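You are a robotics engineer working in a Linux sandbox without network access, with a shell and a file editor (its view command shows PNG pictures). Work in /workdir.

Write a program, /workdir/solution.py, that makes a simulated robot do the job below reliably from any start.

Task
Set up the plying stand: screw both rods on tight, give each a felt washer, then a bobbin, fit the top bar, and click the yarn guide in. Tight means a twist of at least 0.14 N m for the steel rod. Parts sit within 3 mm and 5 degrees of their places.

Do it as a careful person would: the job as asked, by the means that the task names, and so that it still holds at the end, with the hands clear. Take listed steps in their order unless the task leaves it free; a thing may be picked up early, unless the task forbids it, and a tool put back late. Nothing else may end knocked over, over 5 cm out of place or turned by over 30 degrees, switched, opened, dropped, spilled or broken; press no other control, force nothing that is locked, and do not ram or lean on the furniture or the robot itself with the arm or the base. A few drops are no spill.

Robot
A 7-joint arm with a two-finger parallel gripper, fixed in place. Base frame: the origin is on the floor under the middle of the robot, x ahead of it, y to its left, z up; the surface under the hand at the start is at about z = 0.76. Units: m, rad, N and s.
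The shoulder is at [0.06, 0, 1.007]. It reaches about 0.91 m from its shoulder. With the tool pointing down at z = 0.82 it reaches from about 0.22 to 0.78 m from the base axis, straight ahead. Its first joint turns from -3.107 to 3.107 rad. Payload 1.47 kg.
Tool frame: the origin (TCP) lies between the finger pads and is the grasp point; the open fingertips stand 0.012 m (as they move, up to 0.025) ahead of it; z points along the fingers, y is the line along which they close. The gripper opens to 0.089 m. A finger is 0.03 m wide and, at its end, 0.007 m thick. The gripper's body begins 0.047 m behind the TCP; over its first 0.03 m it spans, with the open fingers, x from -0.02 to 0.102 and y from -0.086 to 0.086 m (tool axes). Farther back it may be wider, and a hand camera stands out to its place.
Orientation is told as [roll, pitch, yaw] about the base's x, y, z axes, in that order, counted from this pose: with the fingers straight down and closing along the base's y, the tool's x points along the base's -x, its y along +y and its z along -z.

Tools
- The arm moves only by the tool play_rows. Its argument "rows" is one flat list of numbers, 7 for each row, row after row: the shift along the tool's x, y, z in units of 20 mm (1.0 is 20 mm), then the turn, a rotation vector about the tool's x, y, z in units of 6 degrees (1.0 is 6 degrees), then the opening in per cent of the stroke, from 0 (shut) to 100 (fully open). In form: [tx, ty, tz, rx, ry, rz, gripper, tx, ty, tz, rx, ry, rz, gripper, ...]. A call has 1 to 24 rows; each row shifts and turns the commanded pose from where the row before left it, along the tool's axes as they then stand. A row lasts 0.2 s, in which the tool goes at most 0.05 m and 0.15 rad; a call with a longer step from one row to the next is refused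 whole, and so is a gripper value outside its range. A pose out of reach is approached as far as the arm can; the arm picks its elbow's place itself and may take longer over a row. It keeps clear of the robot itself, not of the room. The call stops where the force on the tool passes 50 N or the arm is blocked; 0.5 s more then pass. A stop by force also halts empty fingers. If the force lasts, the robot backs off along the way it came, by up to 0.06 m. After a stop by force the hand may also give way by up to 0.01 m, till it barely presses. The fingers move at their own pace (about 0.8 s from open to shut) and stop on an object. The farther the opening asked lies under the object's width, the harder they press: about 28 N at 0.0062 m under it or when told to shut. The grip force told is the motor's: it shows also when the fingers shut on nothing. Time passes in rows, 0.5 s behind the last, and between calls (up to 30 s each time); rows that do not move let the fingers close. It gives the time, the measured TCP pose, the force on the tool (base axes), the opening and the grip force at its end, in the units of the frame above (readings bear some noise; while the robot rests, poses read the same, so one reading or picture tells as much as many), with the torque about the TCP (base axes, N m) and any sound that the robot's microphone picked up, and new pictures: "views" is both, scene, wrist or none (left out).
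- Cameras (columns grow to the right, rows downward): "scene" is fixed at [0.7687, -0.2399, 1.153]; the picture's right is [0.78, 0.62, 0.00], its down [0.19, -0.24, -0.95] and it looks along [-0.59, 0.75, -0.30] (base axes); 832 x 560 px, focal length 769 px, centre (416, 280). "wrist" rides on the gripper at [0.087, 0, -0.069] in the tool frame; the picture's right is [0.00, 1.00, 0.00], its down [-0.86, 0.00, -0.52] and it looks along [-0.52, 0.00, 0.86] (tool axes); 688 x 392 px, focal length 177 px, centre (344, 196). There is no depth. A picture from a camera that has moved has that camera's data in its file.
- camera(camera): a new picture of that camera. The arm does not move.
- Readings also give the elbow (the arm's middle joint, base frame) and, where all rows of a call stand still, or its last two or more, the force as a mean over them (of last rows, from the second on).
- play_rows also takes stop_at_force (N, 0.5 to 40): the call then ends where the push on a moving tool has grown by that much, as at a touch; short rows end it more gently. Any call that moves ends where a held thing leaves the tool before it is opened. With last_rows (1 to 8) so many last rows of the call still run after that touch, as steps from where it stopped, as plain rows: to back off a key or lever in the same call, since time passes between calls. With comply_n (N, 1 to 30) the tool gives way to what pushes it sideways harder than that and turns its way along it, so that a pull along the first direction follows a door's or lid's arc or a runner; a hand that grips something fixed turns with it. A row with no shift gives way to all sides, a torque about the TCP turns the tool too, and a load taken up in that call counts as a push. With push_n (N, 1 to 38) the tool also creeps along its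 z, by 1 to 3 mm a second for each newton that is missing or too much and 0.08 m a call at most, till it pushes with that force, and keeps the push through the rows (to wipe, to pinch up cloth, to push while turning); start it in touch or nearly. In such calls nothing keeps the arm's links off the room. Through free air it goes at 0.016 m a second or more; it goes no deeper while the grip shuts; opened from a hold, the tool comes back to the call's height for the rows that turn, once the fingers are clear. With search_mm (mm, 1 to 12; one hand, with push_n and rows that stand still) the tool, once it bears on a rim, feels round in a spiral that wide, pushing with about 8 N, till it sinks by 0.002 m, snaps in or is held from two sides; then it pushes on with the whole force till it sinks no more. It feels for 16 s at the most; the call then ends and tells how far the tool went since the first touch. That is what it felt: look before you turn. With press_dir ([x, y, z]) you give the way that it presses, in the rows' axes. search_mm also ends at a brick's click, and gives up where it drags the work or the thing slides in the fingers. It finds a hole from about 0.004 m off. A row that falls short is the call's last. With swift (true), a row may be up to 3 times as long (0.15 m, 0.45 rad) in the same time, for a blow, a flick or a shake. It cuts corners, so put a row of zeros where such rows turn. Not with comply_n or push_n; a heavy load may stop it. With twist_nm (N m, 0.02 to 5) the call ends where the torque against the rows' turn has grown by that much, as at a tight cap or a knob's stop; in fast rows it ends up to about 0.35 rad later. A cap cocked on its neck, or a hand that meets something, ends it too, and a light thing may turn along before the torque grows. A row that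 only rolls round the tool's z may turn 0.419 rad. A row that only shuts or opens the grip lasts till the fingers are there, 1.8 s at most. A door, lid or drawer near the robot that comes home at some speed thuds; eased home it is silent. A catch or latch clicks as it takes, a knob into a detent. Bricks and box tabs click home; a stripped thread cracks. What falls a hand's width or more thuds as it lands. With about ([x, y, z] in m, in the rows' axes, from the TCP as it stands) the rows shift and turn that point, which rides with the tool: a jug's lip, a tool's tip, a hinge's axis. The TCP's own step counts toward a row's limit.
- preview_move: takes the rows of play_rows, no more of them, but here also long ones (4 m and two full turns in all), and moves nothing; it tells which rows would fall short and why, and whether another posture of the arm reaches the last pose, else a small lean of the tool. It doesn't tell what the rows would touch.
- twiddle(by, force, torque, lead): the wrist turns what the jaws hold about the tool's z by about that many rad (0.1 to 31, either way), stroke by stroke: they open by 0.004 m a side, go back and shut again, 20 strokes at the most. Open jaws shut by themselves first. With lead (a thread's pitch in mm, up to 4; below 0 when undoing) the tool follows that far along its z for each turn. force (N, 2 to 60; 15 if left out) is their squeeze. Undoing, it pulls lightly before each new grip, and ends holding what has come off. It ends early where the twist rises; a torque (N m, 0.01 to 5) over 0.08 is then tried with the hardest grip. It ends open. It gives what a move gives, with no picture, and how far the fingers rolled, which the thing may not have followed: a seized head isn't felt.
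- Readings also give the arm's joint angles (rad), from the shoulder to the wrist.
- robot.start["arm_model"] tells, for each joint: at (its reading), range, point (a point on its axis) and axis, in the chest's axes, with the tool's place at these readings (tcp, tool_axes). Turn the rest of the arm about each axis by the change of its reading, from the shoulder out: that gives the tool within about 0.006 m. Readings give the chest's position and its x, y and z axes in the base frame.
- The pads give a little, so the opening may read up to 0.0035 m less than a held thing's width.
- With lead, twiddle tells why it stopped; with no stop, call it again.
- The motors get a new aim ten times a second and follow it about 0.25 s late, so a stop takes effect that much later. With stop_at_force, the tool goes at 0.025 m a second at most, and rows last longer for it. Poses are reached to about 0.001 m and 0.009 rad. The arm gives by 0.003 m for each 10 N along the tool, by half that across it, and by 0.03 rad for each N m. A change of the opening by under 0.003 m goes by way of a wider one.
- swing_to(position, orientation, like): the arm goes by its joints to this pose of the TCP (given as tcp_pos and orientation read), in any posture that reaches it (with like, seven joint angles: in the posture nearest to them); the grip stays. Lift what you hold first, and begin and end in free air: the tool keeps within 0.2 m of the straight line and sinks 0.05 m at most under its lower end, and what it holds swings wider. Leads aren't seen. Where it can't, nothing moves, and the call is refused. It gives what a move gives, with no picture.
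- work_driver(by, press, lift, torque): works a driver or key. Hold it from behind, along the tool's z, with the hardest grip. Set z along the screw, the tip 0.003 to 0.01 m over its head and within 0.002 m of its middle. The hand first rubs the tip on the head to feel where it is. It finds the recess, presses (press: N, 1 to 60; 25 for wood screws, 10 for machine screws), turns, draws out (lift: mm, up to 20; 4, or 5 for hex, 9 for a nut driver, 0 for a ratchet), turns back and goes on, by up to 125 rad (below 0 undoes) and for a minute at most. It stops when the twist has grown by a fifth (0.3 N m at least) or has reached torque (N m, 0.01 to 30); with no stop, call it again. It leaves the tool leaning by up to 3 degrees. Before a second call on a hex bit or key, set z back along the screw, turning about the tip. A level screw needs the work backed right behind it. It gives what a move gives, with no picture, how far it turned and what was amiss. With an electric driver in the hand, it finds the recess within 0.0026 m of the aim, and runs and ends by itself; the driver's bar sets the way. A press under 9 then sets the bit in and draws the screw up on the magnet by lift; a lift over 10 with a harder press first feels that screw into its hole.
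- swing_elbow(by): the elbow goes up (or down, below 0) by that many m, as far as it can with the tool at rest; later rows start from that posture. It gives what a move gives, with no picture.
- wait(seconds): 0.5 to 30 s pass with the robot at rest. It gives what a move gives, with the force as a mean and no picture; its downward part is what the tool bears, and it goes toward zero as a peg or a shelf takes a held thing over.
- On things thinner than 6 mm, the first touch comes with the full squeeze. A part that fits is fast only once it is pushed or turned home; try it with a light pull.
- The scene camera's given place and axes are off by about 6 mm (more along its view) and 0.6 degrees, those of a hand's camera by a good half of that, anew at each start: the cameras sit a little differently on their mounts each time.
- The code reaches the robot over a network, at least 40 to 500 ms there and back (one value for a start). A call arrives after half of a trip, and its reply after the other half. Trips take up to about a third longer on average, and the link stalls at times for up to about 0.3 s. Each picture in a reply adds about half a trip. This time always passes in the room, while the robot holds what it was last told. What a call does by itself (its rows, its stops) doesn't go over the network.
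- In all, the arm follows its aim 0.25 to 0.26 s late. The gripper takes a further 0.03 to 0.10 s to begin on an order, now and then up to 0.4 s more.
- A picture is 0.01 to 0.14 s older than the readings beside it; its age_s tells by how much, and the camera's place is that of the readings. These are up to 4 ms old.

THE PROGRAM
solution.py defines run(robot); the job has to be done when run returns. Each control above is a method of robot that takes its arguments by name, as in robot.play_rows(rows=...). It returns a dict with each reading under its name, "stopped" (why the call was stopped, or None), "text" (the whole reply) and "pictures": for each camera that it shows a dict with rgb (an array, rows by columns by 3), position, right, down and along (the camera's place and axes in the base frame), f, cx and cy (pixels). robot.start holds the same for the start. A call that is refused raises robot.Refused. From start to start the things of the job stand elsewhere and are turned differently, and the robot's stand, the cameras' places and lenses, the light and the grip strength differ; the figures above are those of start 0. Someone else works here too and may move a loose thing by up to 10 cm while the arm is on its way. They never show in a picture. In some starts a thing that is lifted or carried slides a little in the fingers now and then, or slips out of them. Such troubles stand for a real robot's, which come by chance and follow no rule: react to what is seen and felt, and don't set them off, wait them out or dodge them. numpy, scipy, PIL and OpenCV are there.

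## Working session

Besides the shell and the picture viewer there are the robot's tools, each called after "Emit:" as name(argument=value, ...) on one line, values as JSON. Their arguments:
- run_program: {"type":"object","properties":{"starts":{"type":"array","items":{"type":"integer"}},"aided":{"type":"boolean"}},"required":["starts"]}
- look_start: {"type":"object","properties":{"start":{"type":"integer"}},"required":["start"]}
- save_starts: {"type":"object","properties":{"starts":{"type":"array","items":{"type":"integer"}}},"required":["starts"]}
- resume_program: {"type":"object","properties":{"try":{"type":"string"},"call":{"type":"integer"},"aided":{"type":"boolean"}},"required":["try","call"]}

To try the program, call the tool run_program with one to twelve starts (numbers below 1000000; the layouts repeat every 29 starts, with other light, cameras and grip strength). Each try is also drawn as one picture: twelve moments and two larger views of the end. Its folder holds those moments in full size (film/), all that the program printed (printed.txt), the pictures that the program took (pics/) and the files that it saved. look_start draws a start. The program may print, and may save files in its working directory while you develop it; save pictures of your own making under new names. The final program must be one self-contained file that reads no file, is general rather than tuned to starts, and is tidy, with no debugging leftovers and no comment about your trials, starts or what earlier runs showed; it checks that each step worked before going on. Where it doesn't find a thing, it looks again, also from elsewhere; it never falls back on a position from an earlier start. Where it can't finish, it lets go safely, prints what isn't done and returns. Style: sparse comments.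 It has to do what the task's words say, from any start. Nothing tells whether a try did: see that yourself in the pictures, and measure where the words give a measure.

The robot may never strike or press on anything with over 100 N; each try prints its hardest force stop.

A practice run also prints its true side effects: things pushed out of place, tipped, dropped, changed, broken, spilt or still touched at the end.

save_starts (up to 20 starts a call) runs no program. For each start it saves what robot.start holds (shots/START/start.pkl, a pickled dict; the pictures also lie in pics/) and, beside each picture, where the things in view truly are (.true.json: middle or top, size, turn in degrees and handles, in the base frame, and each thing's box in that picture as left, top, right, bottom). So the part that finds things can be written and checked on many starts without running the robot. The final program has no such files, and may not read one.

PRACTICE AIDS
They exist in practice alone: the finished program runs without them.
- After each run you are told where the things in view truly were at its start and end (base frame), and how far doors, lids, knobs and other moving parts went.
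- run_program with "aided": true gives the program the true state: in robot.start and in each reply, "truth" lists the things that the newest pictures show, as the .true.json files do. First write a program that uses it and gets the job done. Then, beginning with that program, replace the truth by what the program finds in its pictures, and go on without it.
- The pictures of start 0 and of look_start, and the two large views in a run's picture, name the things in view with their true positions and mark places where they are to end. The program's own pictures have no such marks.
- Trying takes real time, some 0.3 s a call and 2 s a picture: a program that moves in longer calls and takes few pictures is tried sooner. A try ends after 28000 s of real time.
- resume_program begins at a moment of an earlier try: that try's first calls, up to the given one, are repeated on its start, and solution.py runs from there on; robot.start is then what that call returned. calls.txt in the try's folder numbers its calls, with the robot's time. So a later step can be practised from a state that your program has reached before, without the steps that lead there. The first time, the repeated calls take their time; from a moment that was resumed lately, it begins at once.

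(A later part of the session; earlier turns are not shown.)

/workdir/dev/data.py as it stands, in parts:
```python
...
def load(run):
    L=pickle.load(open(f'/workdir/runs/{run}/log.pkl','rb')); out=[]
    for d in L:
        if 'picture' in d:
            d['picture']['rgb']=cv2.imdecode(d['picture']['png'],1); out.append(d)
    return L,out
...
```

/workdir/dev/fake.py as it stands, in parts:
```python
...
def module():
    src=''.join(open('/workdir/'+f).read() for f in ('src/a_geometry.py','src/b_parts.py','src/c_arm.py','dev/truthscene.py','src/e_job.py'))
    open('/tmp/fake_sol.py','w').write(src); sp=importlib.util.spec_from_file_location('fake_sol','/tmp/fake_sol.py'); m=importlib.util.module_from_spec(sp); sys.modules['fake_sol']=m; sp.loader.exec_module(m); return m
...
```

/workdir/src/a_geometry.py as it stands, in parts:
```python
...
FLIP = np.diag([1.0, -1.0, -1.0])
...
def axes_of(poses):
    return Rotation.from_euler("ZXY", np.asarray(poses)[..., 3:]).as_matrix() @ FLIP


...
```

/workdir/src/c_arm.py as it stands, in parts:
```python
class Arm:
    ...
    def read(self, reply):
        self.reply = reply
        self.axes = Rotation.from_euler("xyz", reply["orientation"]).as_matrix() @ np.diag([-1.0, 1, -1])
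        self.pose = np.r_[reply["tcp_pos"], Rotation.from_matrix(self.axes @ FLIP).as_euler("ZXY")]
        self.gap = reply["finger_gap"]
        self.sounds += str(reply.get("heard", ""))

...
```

```bash
cd /workdir && python3 - <<'E'
import re
p='src/a_geometry.py'; s=open(p).read()
s=s.replace('''    return Rotation.from_euler("ZXY", np.asarray(poses)[..., 3:]).as_matrix() @ FLIP
''','''    angles = np.asarray(poses)[..., 3:]
    return Rotation.from_euler("ZXY", angles.reshape(-1, 3)).as_matrix().reshape(*angles.shape, 3) @ FLIP
''')
open(p,'w').write(s)
E
(python3 dev/fake.py $(seq 0 14) > /tmp/f1.txt 2>&1 &  OMP_NUM_THREADS=1 python3 dev/fake.py $(seq 15 28) > /tmp/f2.txt 2>&1; wait); cat /tmp/f1.txt /tmp/f2.txt | cut -c1-330
```

```text
0 rod0 rod-12 was0 was0 bob-12 bob-20 bar0 gui20 sim 577 cpu 17
1 rod0 rod0 was0 was0 bob0 bob0 bar0 gui20 sim 549 cpu 19
2 rod0 rod0 was0 was0 bob-20 bob-12 bar0 gui20 sim 582 cpu 21
3 rod-20 Trouble with a rod: no free way for the hand. rod-12 was-20 was0 bob-20 bob-12 bar-30 gui30 sim 384 cpu 23
4 rod0 rod-12 was0 was0 bob0 bob-12 bar0 gui20 sim 579 cpu 20
5 rod0 rod0 was0 was0 bob-12 bob0 bar10 gui20 sim 561 cpu 22
6 rod-12 rod-20 was0 was0 bob-12 bob-12 bar0 Trouble with the yarn guide: no way to take the guide to its place. Trouble with the yarn guide: no way to take the guide to its place. Trouble with the yarn guide: no way to take the guide to its place. sim 473 cpu 24
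7 rod0 rod0 was0 was0 bob0 bob0 bar0 gui20 sim 575 cpu 16
8 rod0 rod0 was-12 was-12 bob-12 bob0 bar0 gui20 sim 600 cpu 19
9 rod0 Trouble with a rod: no free way for the hand. rod0 was0 was0 bob0 bob-12 bar0 gui20 sim 437 cpu 15
10 rod-20 rod-20 was-12 was0 bob-12 bob0 bar-10 gui20 sim 545 cpu 21
11 rod-20 Trouble with a rod: no free way for the hand. rod-28 Trouble with a rod: no free way for the hand. was-12 was-12 bob-20 bob-20 bar0 gui-20 sim 287 cpu 19
12 rod-12 rod-12 was0 was0 bob-12 bob-12 bar0 gui20 sim 529 cpu 20
13 rod-12 rod-12 was-12 was0 bob-12 bob0 bar-30 gui20 sim 522 cpu 23
14 rod0 rod0 was0 was0 bob0 bob0 bar-10 gui20 sim 570 cpu 16
15 rod0 rod0 was0 was-12 bob-12 bob-12 bar0 gui-20 sim 510 cpu 19
   short -0.05872361912851032 ['<module>', 'run', 'survey', 'play']
16 rod-12 rod-12 was0 was0 bob-12 bob0 bar-10 gui20 sim 538 cpu 22
   short -0.004869328762335368 ['<module>', 'run', 'survey', 'play']
17 rod-12 rod-12 was0 was0 bob0 bob0 bar-10 gui20 sim 589 cpu 20
18 rod-12 Trouble with a rod: no free way for the hand. rod-12 was-12 was0 bob-12 bob-28 bar-10 gui20 sim 455 cpu 24
19 rod0 rod0 was0 was0 bob-12 bob0 bar0 Trouble with the yarn guide: no way to take the guide to its place. Trouble with the yarn guide: no way to take the guide to its place. Trouble with the yarn guide: no way to take the guide to its place. sim 503 cpu 22
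20 rod0 rod0 was0 was0 bob0 bob0 bar0 gui20 sim 519 cpu 21
21 rod-20 rod-28 was-20 was-12 bob-20 bob-12 bar-10 gui20 sim 550 cpu 22
   short -0.00528958037834526 ['<module>', 'run', 'survey', 'play']
22 rod0 Trouble with a rod: no free way for the hand. rod0 was0 was0 bob0 bob-12 bar0 gui20 sim 475 cpu 15
23 rod0 rod-12 was0 was0 bob0 bob0 bar0 gui20 sim 600 cpu 17
24 rod0 rod0 was0 was0 bob-12 bob0 bar0 gui20 sim 566 cpu 15
25 rod-12 Trouble with a rod: no free way for the hand. rod-12 was0 was0 bob-20 bob0 bar-20 gui20 sim 458 cpu 18
26 rod0 Trouble with a rod: no free way for the hand. rod0 Trouble with a rod: no free way for the hand. was-12 was-12 bob-20 bob-20 bar0 Trouble with the yarn guide: no way to take the guide to its place. Trouble with the yarn guide: no way to take the guide to its place. Trouble with the yarn guide: no way to take the guide to
27 rod-12 Trouble with a rod: no free way for the hand. rod-12 Trouble with a rod: no free way for the hand. was-12 was0 bob-20 bob0 bar0 gui20 sim 322 cpu 17
28 rod0 Trouble with a rod: no free way for the hand. rod-12 was0 was0 bob0 bob-12 bar0 gui20 sim 438 cpu 18
```

```bash
cd /workdir && cat > dev/build.sh <<'E'
#!/bin/sh
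cd /workdir
case "$1" in
 truth) cat src/a_geometry.py src/b_parts.py src/c_arm.py dev/truthscene.py src/e_job.py dev/hook.py > solution.py;;
 spy) cat src/a_geometry.py src/b_parts.py src/c_arm.py src/d_*.py src/e_job.py dev/hook.py > solution.py;;
 final) cat src/a_geometry.py src/b_parts.py src/c_arm.py src/d_*.py src/e_job.py > solution.py;;
esac
python3 -m py_compile solution.py
E
chmod +x dev/build.sh; dev/build.sh truth
```

```text
(no output)
```

Emit:
run_program(starts=[1,2,5,7,14,20], aided=true)

```text
start 1: the program ran to its end; ended at 657 s after 314 calls; force stops 0; side effects: none; picture: runs/012_start1/film.png
truly, at the start (base frame, m): plying stand base middle [0.352, 0.305, 0.779], turned 126.0 degrees; felt washer middle [0.519, 0.227, 0.789], turned -50.0 degrees; plying bobbin middle [0.483, 0.403, 0.81], turned -9.0 degrees; felt washer middle [0.564, 0.174, 0.789], turned -50.0 degrees; plying bobbin middle [0.27, 0.464, 0.81], turned -12.0 degrees; top bar middle [0.367, 0.572, 0.767], turned 125.0 degrees; steel rod middle [0.568, 0.262, 0.856], turned -50.0 degrees; steel rod middle [0.607, 0.217, 0.856], turned -50.0 degrees; yarn guide middle [0.496, 0.162, 0.81], turned -50.0 degrees; parts board middle [0.542, 0.2, 0.775], turned -50.0 degrees; ball winder crank middle [0.693, 0.311, 0.823], turned to 0.0 degrees (shut 0.0, open 360.0)
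truly, at the end (base frame, m): plying stand base middle [0.404, 0.377, 0.779], turned 179.0 degrees; plying bobbin middle [0.354, 0.362, 0.861], turned -23.0 degrees; plying bobbin middle [0.454, 0.359, 0.861], turned -64.0 degrees; top bar middle [0.404, 0.361, 0.931], turned -1.0 degrees; steel rod middle [0.354, 0.361, 0.867], turned 99.0 degrees; steel rod middle [0.454, 0.36, 0.867], turned 101.0 degrees; yarn guide middle [0.405, 0.413, 0.821], turned 26.0 degrees; parts board middle [0.542, 0.2, 0.775], turned -50.0 degrees; ball winder crank middle [0.693, 0.311, 0.823], turned to 0.0 degrees (shut 0.0, open 360.0)
truly, parts that move: ball winder crank turns from 0 (shut) to 360 (open) degrees: 0 at the start, 0 to 0 on the way, 0 at the end; ball winder chuck turns from 0 (shut) to 360 (open) degrees: 0 at the start, 0 to 0 on the way, 0 at the end; ball winder guide arm turns from 0 (shut) to 75 (open) degrees: 0 at the start, 0 to 0 on the way, 0 at the end
Trouble with the top bar: the arm was stopped on its way.

start 2: the program ran to its end; ended at 310 s after 150 calls; force stops 0; side effects: none; picture: runs/012_start2/film.png
truly, at the start (base frame, m): plying stand base middle [0.335, 0.431, 0.779], turned -32.0 degrees; felt washer middle [0.457, 0.31, 0.789], turned -50.0 degrees; plying bobbin middle [0.361, 0.656, 0.81], turned 22.0 degrees; felt washer middle [0.502, 0.258, 0.789], turned -50.0 degrees; plying bobbin middle [0.412, 0.574, 0.81], turned 135.0 degrees; top bar middle [0.159, 0.582, 0.767], turned 103.0 degrees; steel rod middle [0.506, 0.346, 0.856], turned -50.0 degrees; steel rod middle [0.545, 0.3, 0.856], turned -50.0 degrees; yarn guide middle [0.433, 0.245, 0.81], turned -50.0 degrees; parts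 board middle [0.479, 0.284, 0.775], turned -50.0 degrees
truly, at the end (base frame, m): plying stand base middle [0.294, 0.47, 0.779], turned -60.0 degrees; felt washer middle [0.457, 0.31, 0.789], turned -50.0 degrees; plying bobbin middle [0.361, 0.656, 0.81], turned 22.0 degrees; felt washer middle [0.502, 0.258, 0.789], turned -50.0 degrees; plying bobbin middle [0.412, 0.574, 0.81], turned 135.0 degrees; top bar middle [0.159, 0.582, 0.767], turned 103.0 degrees; steel rod middle [0.333, 0.435, 0.867], turned -39.0 degrees; steel rod middle [0.283, 0.522, 0.874], turned 67.0 degrees; yarn guide middle [0.434, 0.245, 0.81], turned -50.0 degrees; parts board middle [0.48, 0.284, 0.775], turned -50.0 degrees; ball winder core middle [0.403, 0.785, 0.807], turned -45.0 degrees; ball winder crank middle [0.657, 0.417, 0.823], turned to 0.0 degrees (shut 0.0, open 360.0); ball winder core middle [0.502, 0.771, 0.807], turned -45.0 degrees; ball winder chuck middle [0.713, 0.574, 0.811], turned to 0.0 degrees (shut 0.0, open 360.0)
truly, parts that move: ball winder crank turns from 0 (shut) to 360 (open) degrees: 0 at the start, 0 to 0 on the way, 0 at the end; ball winder chuck turns from 0 (shut) to 360 (open) degrees: 0 at the start, 0 to 0 on the way, 0 at the end; ball winder guide arm turns from 0 (shut) to 75 (open) degrees: 0 at the start, 0 to 0 on the way, 0 at the end
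Trouble with a rod: the arm was stopped on its way.
Trouble with a rod: the rod slipped out of the fingers.

start 5: the program ran to its end; ended at 610 s after 298 calls; force stops 0; side effects: none; picture: runs/012_start5/film.png
truly, at the start (base frame, m): plying stand base middle [0.427, 0.444, 0.779], turned 121.0 degrees; felt washer middle [0.471, 0.276, 0.789], turned -47.0 degrees; plying bobbin middle [0.187, 0.69, 0.81], turned 6.0 degrees; felt washer middle [0.518, 0.225, 0.789], turned -47.0 degrees; plying bobbin middle [0.297, 0.574, 0.81], turned -78.0 degrees; top bar middle [0.259, 0.416, 0.767], turned 112.0 degrees; steel rod middle [0.518, 0.313, 0.856], turned -47.0 degrees; steel rod middle [0.559, 0.269, 0.856], turned -47.0 degrees; yarn guide middle [0.451, 0.209, 0.81], turned -47.0 degrees
truly, at the end (base frame, m): plying stand base middle [0.371, 0.406, 0.779], turned 82.0 degrees; plying bobbin middle [0.362, 0.457, 0.861], turned -150.0 degrees; felt washer middle [0.348, 0.36, 0.808], turned -80.0 degrees; plying bobbin middle [0.347, 0.36, 0.861], turned -151.0 degrees; top bar middle [0.355, 0.409, 0.931], turned 82.0 degrees; steel rod middle [0.362, 0.458, 0.867], turned -14.0 degrees; steel rod middle [0.348, 0.359, 0.867], turned -13.0 degrees; yarn guide middle [0.406, 0.401, 0.821], turned -75.0 degrees; parts board middle [0.494, 0.25, 0.775], turned -47.0 degrees; ball winder crank middle [0.693, 0.382, 0.823], turned to 0.0 degrees (shut 0.0, open 360.0)
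truly, parts that move: ball winder crank turns from 0 (shut) to 360 (open) degrees: 0 at the start, 0 to 0 on the way, 0 at the end; ball winder chuck turns from 0 (shut) to 360 (open) degrees: 0 at the start, 0 to 0 on the way, 0 at the end; ball winder guide arm turns from 0 (shut) to 75 (open) degrees: 0 at the start, 0 to 0 on the way, 0 at the end
Trouble with the top bar: the arm was stopped on its way.

start 7: the program ran to its end; ended at 673 s after 343 calls; force stops 0; side effects: none; picture: runs/012_start7/film.png
truly, at the start (base frame, m): plying stand base middle [0.405, 0.324, 0.779], turned 142.0 degrees; felt washer middle [0.551, 0.179, 0.789], turned -39.0 degrees; plying bobbin middle [0.252, 0.409, 0.81], turned 14.0 degrees; felt washer middle [0.605, 0.136, 0.789], turned -39.0 degrees; plying bobbin middle [0.289, 0.577, 0.81], turned -7.0 degrees; top bar middle [0.447, 0.519, 0.767], turned 168.0 degrees; steel rod middle [0.592, 0.223, 0.856], turned -39.0 degrees; steel rod middle [0.639, 0.186, 0.856], turned -39.0 degrees; yarn guide middle [0.541, 0.111, 0.81], turned -39.0 degrees; parts board middle [0.578, 0.158, 0.775], turned -39.0 degrees; ball winder crank middle [0.728, 0.276, 0.823], turned to 0.0 degrees (shut 0.0, open 360.0); ball winder chuck middle [0.783, 0.433, 0.811], turned to 0.0 degrees (shut 0.0, open 360.0); ball winder core middle [0.474, 0.644, 0.807], turned -45.0 degrees; ball winder core middle [0.573, 0.63, 0.807], turned -45.0 degrees
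truly, at the end (base frame, m): plying stand base middle [0.488, 0.441, 0.779], turned -97.0 degrees; plying bobbin middle [0.497, 0.39, 0.861], turned -7.0 degrees; plying bobbin middle [0.51, 0.489, 0.861], turned -167.0 degrees; top bar middle [0.438, 0.559, 0.767], turned -163.0 degrees; steel rod middle [0.497, 0.39, 0.867], turned 137.0 degrees; steel rod middle [0.51, 0.489, 0.867], turned -119.0 degrees; yarn guide middle [0.541, 0.111, 0.81], turned -39.0 degrees; ball winder core middle [0.474, 0.644, 0.807], turned -45.0 degrees
truly, parts that move: ball winder crank turns from 0 (shut) to 360 (open) degrees: 0 at the start, 0 to 0 on the way, 0 at the end; ball winder chuck turns from 0 (shut) to 360 (open) degrees: 0 at the start, 0 to 0 on the way, 0 at the end; ball winder guide arm turns from 0 (shut) to 75 (open) degrees: 0 at the start, 0 to 0 on the way, 0 at the end
Trouble with the top bar: the arm was stopped on its way.
Trouble with the top bar: the bar has been moved.
Trouble with the top bar: no way to take the bar to its place.

start 14: the program ran to its end; ended at 13 s after 13 calls; force stops 0; side effects: none; picture: runs/012_start14/film.png
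truly, at the start (base frame, m): plying stand base middle [0.431, 0.299, 0.779], turned 52.0 degrees; felt washer middle [0.53, 0.208, 0.789], turned -28.0 degrees; plying bobbin middle [0.295, 0.356, 0.81], turned -39.0 degrees; felt washer middle [0.591, 0.176, 0.789], turned -28.0 degrees; plying bobbin middle [0.331, 0.509, 0.81], turned -25.0 degrees; top bar middle [0.182, 0.447, 0.767], turned 172.0 degrees; steel rod middle [0.562, 0.259, 0.856], turned -28.0 degrees; steel rod middle [0.615, 0.231, 0.856], turned -28.0 degrees; yarn guide middle [0.532, 0.139, 0.81], turned -28.0 degrees; parts board middle [0.561, 0.192, 0.775], turned -28.0 degrees
truly, at the end (base frame, m): plying stand base middle [0.431, 0.299, 0.779], turned 52.0 degrees; felt washer middle [0.53, 0.208, 0.789], turned -28.0 degrees; plying bobbin middle [0.295, 0.356, 0.81], turned -39.0 degrees; felt washer middle [0.591, 0.176, 0.789], turned -28.0 degrees; plying bobbin middle [0.331, 0.509, 0.81], turned -25.0 degrees; top bar middle [0.182, 0.447, 0.767], turned 172.0 degrees; steel rod middle [0.562, 0.259, 0.856], turned -28.0 degrees; steel rod middle [0.615, 0.231, 0.856], turned -28.0 degrees; yarn guide middle [0.532, 0.139, 0.81], turned -28.0 degrees; parts board middle [0.561, 0.192, 0.775], turned -28.0 degrees
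Trouble with a rod: the arm was stopped on its way.
Trouble with a rod: the arm was stopped on its way.
Trouble with a rod: the arm was stopped on its way.
Traceback (most recent call last):
  File "solution.py", line 794, in run
    try: _run(spy)
         ~~~~^^^^^
  File "solution.py", line 753, in run
    job.withdraw()
    ~~~~~~~~~~~~^^
  File "solution.py", line 735, in withdraw
    self.travel(np.r_[SHOULDER + 0.45 * np.array([np.cos(side), np.sin(side)]), 1.1, side, 0, -0.3])
    ~~~~~~~~~~~^^^^^^^^^^^^^^^^^^^^^^^^^^^^^^^^^^^^^^^^^^^^^^^^^^^^^^^^^^^^^^^^^^^^^^^^^^^^^^^^^^^^^
  File "solution.py", line 421, in travel
    raise Trouble("the arm was stopped on its way")
<run_path>.Trouble: the arm was stopped on its way

start 20: the program ran to its end; ended at 662 s after 356 calls; force stops 0; side effects: none; picture: runs/012_start20/film.png
truly, at the start (base frame, m): plying stand base middle [0.448, 0.438, 0.779], turned -68.0 degrees; felt washer middle [0.539, 0.229, 0.789], turned -40.0 degrees; plying bobbin middle [0.283, 0.37, 0.81], turned 51.0 degrees; felt washer middle [0.591, 0.184, 0.789], turned -40.0 degrees; plying bobbin middle [0.303, 0.609, 0.81], turned -100.0 degrees; top bar middle [0.24, 0.489, 0.767], turned 83.0 degrees; steel rod middle [0.581, 0.272, 0.856], turned -40.0 degrees; steel rod middle [0.627, 0.233, 0.856], turned -40.0 degrees; yarn guide middle [0.526, 0.161, 0.81], turned -40.0 degrees; parts board middle [0.565, 0.206, 0.775], turned -40.0 degrees; ball winder crank middle [0.728, 0.347, 0.823], turned to 0.0 degrees (shut 0.0, open 360.0)
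truly, at the end (base frame, m): plying stand base middle [0.445, 0.436, 0.779], turned -70.0 degrees; plying bobbin middle [0.443, 0.488, 0.861], turned 170.0 degrees; plying bobbin middle [0.476, 0.394, 0.861], turned 90.0 degrees; top bar middle [0.46, 0.441, 0.931], turned 110.0 degrees; steel rod middle [0.443, 0.488, 0.867], turned 12.0 degrees; steel rod middle [0.477, 0.394, 0.867], turned 119.0 degrees; yarn guide middle [0.411, 0.423, 0.821], turned 131.0 degrees; parts board middle [0.565, 0.206, 0.775], turned -40.0 degrees
truly, parts that move: ball winder crank turns from 0 (shut) to 360 (open) degrees: 0 at the start, 0 to 0 on the way, 0 at the end; ball winder chuck turns from 0 (shut) to 360 (open) degrees: 0 at the start, 0 to 0 on the way, 0 at the end; ball winder guide arm turns from 0 (shut) to 75 (open) degrees: 0 at the start, 0 to 0 on the way, 0 at the end
Trouble with the top bar: the arm was stopped on its way.
```

```bash
cd /workdir; cat > dev/basemoves.py <<'E'
import sys,pickle,numpy as np
for run in sys.argv[1:]:
    L=pickle.load(open(f'/workdir/runs/{run}/log.pkl','rb')); last={}
    print(run)
    for d in L:
        T=d.get('truth') or []
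        for name in ('plying stand base','parts board','top bar'):
            for t in T:
                if t['name']==name and t['foot_top_z'][0]<.763:
                    p=np.r_[t['centre'][:2],t['yaw']]
                    if name in last and (np.linalg.norm(p[:2]-last[name][:2])>.0025 or abs((p[2]-last[name][2]+180)%360-180)>2): print('  ',d['n'],'>'.join(d['stack'][-4:]),name,last[name],'->',p)
                    last[name]=p
E
python3 dev/basemoves.py 012_start{1,2,5,7,20} | cut -c1-200; cat runs/012_start14/trace.txt | cut -c1-260
```

```text
012_start1
   277 fit_bar>pick>travel plying stand base [  0.351   0.304 127.   ] -> [  0.404   0.377 179.   ]
012_start2
   146 fit_rod>start_thread>present>travel plying stand base [  0.335   0.43  -32.   ] -> [  0.294   0.47  -60.   ]
012_start5
   262 fit_bar>pick>travel plying stand base [  0.427   0.444 121.   ] -> [ 0.371  0.406 82.   ]
012_start7
   335 fit_bar>pick>travel plying stand base [  0.405   0.324 142.   ] -> [   0.421    0.414 -154.   ]
   335 fit_bar>pick>travel top bar [  0.447   0.519 168.   ] -> [  0.447   0.523 173.   ]
   336 fit_bar>pick>travel plying stand base [   0.421    0.414 -154.   ] -> [  0.488   0.441 -97.   ]
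   336 fit_bar>pick>travel top bar [  0.447   0.523 173.   ] -> [   0.438    0.559 -163.   ]
012_start20
   319 fit_bar>pick>travel plying stand base [  0.448   0.438 -68.   ] -> [  0.445   0.436 -70.   ]
0  t0 [0.3716, -0.0369, 1.0994] [0.0, 0.0, 0.0] F [-0.2, 0.6, -0.8] 0.0 gap 0.0889 q -0.742 2.108 -2.552
1 survey t3 [0.4297, 0.014, 1.0992] [0.0, 0.119, 1.229] F [0.8, -0.4, 0.1] 0.01 gap 0.0889 q -0.51 1.784 -3.058 out of reach, approached as far as the arm can: row 11 (row 11: the ar
2 survey>snap camera
3 survey t4 [0.4296, 0.014, 1.0994] [-0.002, 0.124, 1.229] F [-0.7, 0.2, -0.4] 0.02 gap 0.0889 q -0.513 1.782 -3.06 out of reach, approached as far as the arm can: row 1 (row 1: the arm 
4 survey>snap camera
5 survey t5 [0.4296, 0.014, 1.0994] [0.0, 0.124, 1.229] F [-0.3, -0.4, -0.4] 0.02 gap 0.0889 q -0.513 1.782 -3.06 out of reach, approached as far as the arm can: row 1 (row 1: the arm 
6 survey>snap camera
7 fit_rod>pick>grip t7 [0.4296, 0.014, 1.0994] [0.0, 0.124, 1.229] F [0.4, -0.9, -0.8] -0.03 gap 0.0299 q -0.513 1.782 -3.06
8 fit_rod>pick>travel t8 [0.4301, 0.015, 1.0996] [0.0, 0.124, 1.237] F [0.7, 0.0, -0.6] -0.03 gap 0.0299 q -0.513 1.782 -3.067 out of reach, approached as far as the arm can: row 2 (row 2: the arm 
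   ## Trouble with a rod: the arm was stopped on its way.
9 fit_rod>pick>grip t9 [0.4301, 0.0149, 1.0996] [0.0, 0.124, 1.237] F [0.5, 0.6, -0.2] 0.03 gap 0.0299 q -0.513 1.782 -3.067
10 fit_rod>pick>travel t10 [0.4301, 0.0149, 1.0996] [0.0, 0.124, 1.237] F [0.6, -0.2, -0.2] 0.04 gap 0.0299 q -0.513 1.782 -3.067 out of reach, approached as far as the arm can: row 2 (row 2: the arm 
   ## Trouble with a rod: the arm was stopped on its way.
11 fit_rod>pick>grip t11 [0.4301, 0.0149, 1.0996] [0.0, 0.124, 1.237] F [0.5, 0.2, -0.2] 0.02 gap 0.0299 q -0.513 1.782 -3.067
12 fit_rod>pick>travel t12 [0.4301, 0.015, 1.0996] [0.0, 0.124, 1.237] F [0.4, -0.4, -0.4] 0.01 gap 0.0299 q -0.513 1.782 -3.067 out of reach, approached as far as the arm can: row 2 (row 2: the arm 
   ## Trouble with a rod: the arm was stopped on its way.
13 withdraw>travel t13 [0.4301, 0.0149, 1.0996] [0.0, 0.124, 1.237] F [-0.7, -0.3, -0.3] 0.01 gap 0.0299 q -0.513 1.782 -3.067 out of reach, approached as far as the arm can: row 1 (row 1: the arm 
   ## Traceback (most recent call last):
  File "solution.py", line 794, in run
    try: _run(spy)
         ~~~~^^^^^
  File "solution.py", line 753, in run
    job.withdraw()
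    ~~~~~~~~~~~~^^
  File "solution.py", line 735, in withdraw
    self.travel(np.r_[SHOULDER + 0.45 * np.array([np.cos(side), np.sin(side)]), 1.1, side, 0, -0.3])
    ~~~~~~~~~~~^^^^^^^^^^^^^^^^^^^^^^^^^^^^^^^^^^^^^^^^^^^^^^^^^^^^^^^^^^^^^^^^^^^^^^^^^^^^^^^^^^^^^
  File "solution.py", line 421, in travel
    raise Trouble("the arm was stopped on its way")
<run_path>.Trouble: the arm was stopped on its way
```

```bash
cd /workdir && grep -E "^(27[3-9]|280) |##" runs/012_start1/trace.txt | cut -c1-420; echo; grep -E "^(14[2-9]) |##" runs/012_start2/trace.txt | cut -c1-420; echo;  grep -E "^(31[6-9]|320) " runs/012_start20/trace.txt | cut -c1-420; python3 - <<'E'
import pickle
for r,n in (('012_start1',277),('012_start2',146),('012_start14',1)):
    L=pickle.load(open(f'/workdir/runs/{r}/log.pkl','rb'))
    print([d['text'] for d in L if d['n']==n][0])
E
```

```text
   ##    held rod offset in tool [ 1.  -0.4 -0.4] tilt 0
   ##    held rod offset in tool [ 0.5 -0.2  3.7] tilt 0
   ##    held washer offset in tool [ 0.6 -0.1 -0.4] tilt 1
   ##    held washer offset in tool [-0.5  0.  -0. ] tilt 2
   ##    held bobbin offset in tool [-0.9  0.3 -0. ] tilt 0
   ##    held bobbin offset in tool [ 0.5 -0.3  0.1] tilt 0
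273 insert>descend>shift t595 [0.3672, 0.254, 0.9102] [-0.004, 0.002, -0.094] F [-0.5, -0.6, 1.5] 0.03 gap 0.0567 q 0.239 2.388 -2.393 stopped in row 5: the force on the tool changed by as much as was aske
274 insert>descend>shift t596 [0.3673, 0.2544, 0.9102] [-0.005, 0.002, -0.094] F [-1.1, 0.1, 0.9] 0.0 gap 0.0567 q 0.239 2.384 -2.391 stopped in row 1: the force on the tool changed by as much as was aske
275 fit_round>release>grip t597 [0.3672, 0.2543, 0.9102] [-0.005, 0.002, -0.094] F [0.5, 0.2, -0.1] 0.0 gap 0.0757 q 0.239 2.386 -2.391
276 fit_bar>pick>grip t599 [0.3674, 0.2543, 0.9103] [0.002, 0.007, -0.094] F [0.1, 0.3, 0.5] 0.02 gap 0.0566 q 0.236 2.386 -2.402
277 fit_bar>pick>travel t601 [0.3876, 0.4359, 0.9885] [-0.005, 0.005, -0.593] F [-3.0, 0.7, -3.6] -0.02 gap 0.0361 q 0.398 1.67 -1.553 stopped in row 10: the held thing left the tool; the commanded pose is
   ## Trouble with the top bar: the arm was stopped on its way.
278 fit_bar>pick>grip t603 [0.3901, 0.4334, 0.9912] [0.0, 0.004, -0.597] F [-0.1, -0.7, 0.5] -0.05 gap 0.0361 q 0.396 1.672 -1.557
279 fit_bar>pick>travel t606 [0.3682, 0.5737, 0.8239] [0.0, -0.002, -0.96] F [0.0, 0.6, 0.2] 0.0 gap 0.0361 q 0.333 1.333 -0.956
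280 pick>travel>settle t606 [0.3669, 0.5726, 0.8235] [0.0, -0.002, -0.96] F [0.8, -0.1, 0.7] 0.01 gap 0.0361 q 0.333 1.346 -0.955
   ##    held bar offset in tool [ 0.5 -0.5  0. ] tilt 0
   ##    held guide offset in tool [-0.3 -0.1 -0.2] tilt 0

   ##    held rod offset in tool [-0.  -0.2 -0.7] tilt 0
   ##    held rod offset in tool [-0.4  0.4 -0.3] tilt 0
142 start_thread>descend>shift t289 [0.3002, 0.4699, 0.9251] [0.0, 0.005, 0.396] F [0.1, 0.8, -1.8] 0.05 gap 0.01 q 0.49 1.869 -2.344 stopped in row 3: the force on the tool changed by as much as was aske
143 start_thread>descend>shift t290 [0.3003, 0.4699, 0.9251] [0.0, 0.005, 0.396] F [-0.5, 1.2, -1.4] -0.01 gap 0.01 q 0.49 1.869 -2.344 stopped in row 2: the force on the tool changed by as much as was aske
144 fit_rod>start_thread>sweep t294 [0.3013, 0.4695, 0.9241] [-0.002, -0.002, 1.789] F [-1.0, 0.2, 2.9] 0.02 gap 0.01 q 0.04 1.881 2.456
145 fit_rod>start_thread>shift t296 [0.3012, 0.4694, 0.9242] [0.0, -0.002, 1.791] F [0.4, 3.8, -5.6] 0.01 gap 0.01 q 0.042 1.883 2.454
146 start_thread>present>travel t298 [0.3051, 0.4723, 1.0966] [-0.014, -0.023, 1.791] F [0.4, 1.3, 1.2] 0.02 gap 0.0002 q 0.058 1.461 2.449 stopped in row 6: the held thing left the tool; the commanded pose is 
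   ## Trouble with a rod: the arm was stopped on its way.
147 start_thread>present>travel t304 [0.302, 0.4701, 1.0976] [-0.009, -0.005, -1.752] F [-0.4, -0.7, -0.6] 0.03 gap 0.0002 q 0.295 1.421 -0.258
148 start_thread>present>travel t309 [0.3009, 0.4718, 0.943] [-0.002, 0.0, 0.398] F [-1.3, -0.2, 0.0] -0.02 gap 0.0002 q 0.412 1.836 -2.365
149 present>travel>settle t310 [0.3006, 0.4696, 0.9441] [-0.002, 0.0, 0.398] F [0.1, 0.4, 0.3] 0.02 gap 0.0002 q 0.412 1.845 -2.367
   ## Trouble with a rod: the rod slipped out of the fingers.
   ##    held rod offset in tool [-15.9 -44.3  26.8] tilt 0

316 insert>descend>shift t592 [0.4814, 0.398, 0.9101] [0.002, -0.004, 1.89] F [-1.5, -1.1, 2.5] 0.05 gap 0.0564 q 0.061 1.658 2.025
317 fit_round>release>grip t594 [0.4812, 0.3979, 0.9101] [0.0, -0.002, 1.889] F [0.0, 0.6, 0.7] 0.03 gap 0.0761 q 0.061 1.662 2.026
318 fit_bar>pick>grip t595 [0.4812, 0.398, 0.9102] [-0.002, -0.002, 1.889] F [-0.1, -0.3, 0.7] -0.04 gap 0.0564 q 0.061 1.662 2.026
319 fit_bar>pick>travel t598 [0.4117, 0.4395, 0.989] [0.0, -0.004, 2.688] F [-0.7, 0.7, 0.0] -0.01 gap 0.0359 q 0.208 1.59 1.391 stopped in row 12: the held thing left the tool; the commanded pose is
320 fit_bar>pick>grip t599 [0.4116, 0.4395, 0.9887] [0.0, -0.004, 2.688] F [-0.2, -0.1, -0.2] 0.03 gap 0.0359 q 0.208 1.59 1.391
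time: 601.4
tcp_pos: [0.3876, 0.4359, 0.9885]
orientation: [-0.005, 0.005, -0.593]
ft_force: [-3.0, 0.7, -3.6]
ft_torque: [-0.1, -0.28, -0.02]
finger_gap: 0.0361
gripper_force: 0.2
joint angles: [0.576, 0.262, 0.398, 1.67, -0.101, 1.237, -1.553]
elbow: [0.1508, 0.0855, 1.2773]
joints allow a turn about the tool's z of: [4.712, -1.571]
chest position: [-0.0, 0.0007, 1.007]
chest axes: [[1.0, 0.0003, 0.0], [-0.0003, 1.0, -0.0003], [0.0, 0.0003, 1.0]]
stopped in row 10: the held thing left the tool; the commanded pose is now the measured one
time: 298.1
tcp_pos: [0.3051, 0.4723, 1.0966]
orientation: [-0.014, -0.023, 1.791]
ft_force: [0.4, 1.3, 1.2]
ft_torque: [-0.04, 0.0, 0.02]
finger_gap: 0.0002
gripper_force: 20.6
joint angles: [1.04, 0.175, 0.058, 1.461, -0.007, 1.478, 2.449]
elbow: [0.1091, 0.0885, 1.2856]
joints allow a turn about the tool's z of: [0.524, -5.585]
chest position: [-0.0001, -0.0001, 1.007]
chest axes: [[1.0, 0.0, -0.0001], [0.0, 1.0, -0.0001], [0.0001, 0.0001, 1.0]]
stopped in row 6: the held thing left the tool; the commanded pose is now the measured one
time: 2.9
tcp_pos: [0.4297, 0.014, 1.0992]
orientation: [0.0, 0.119, 1.229]
ft_force: [0.8, -0.4, 0.1]
ft_torque: [0.0, 0.02, 0.01]
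finger_gap: 0.0889
gripper_force: 0.1
joint angles: [2.478, -1.592, -0.51, 1.784, -1.225, 2.719, -3.058]
elbow: [0.3052, -0.1582, 1.0477]
out of reach, approached as far as the arm can: row 11 (row 11: the arm would meet the robot's body; short by 0.005 m and 0.087 rad)
joints allow a turn about the tool's z of: [6.283, 0.0]
chest position: [0.0, -0.0001, 1.0071]
chest axes: [[1.0, 0.0001, 0.0], [-0.0001, 1.0, 0.0], [0.0, 0.0, 1.0]]
```

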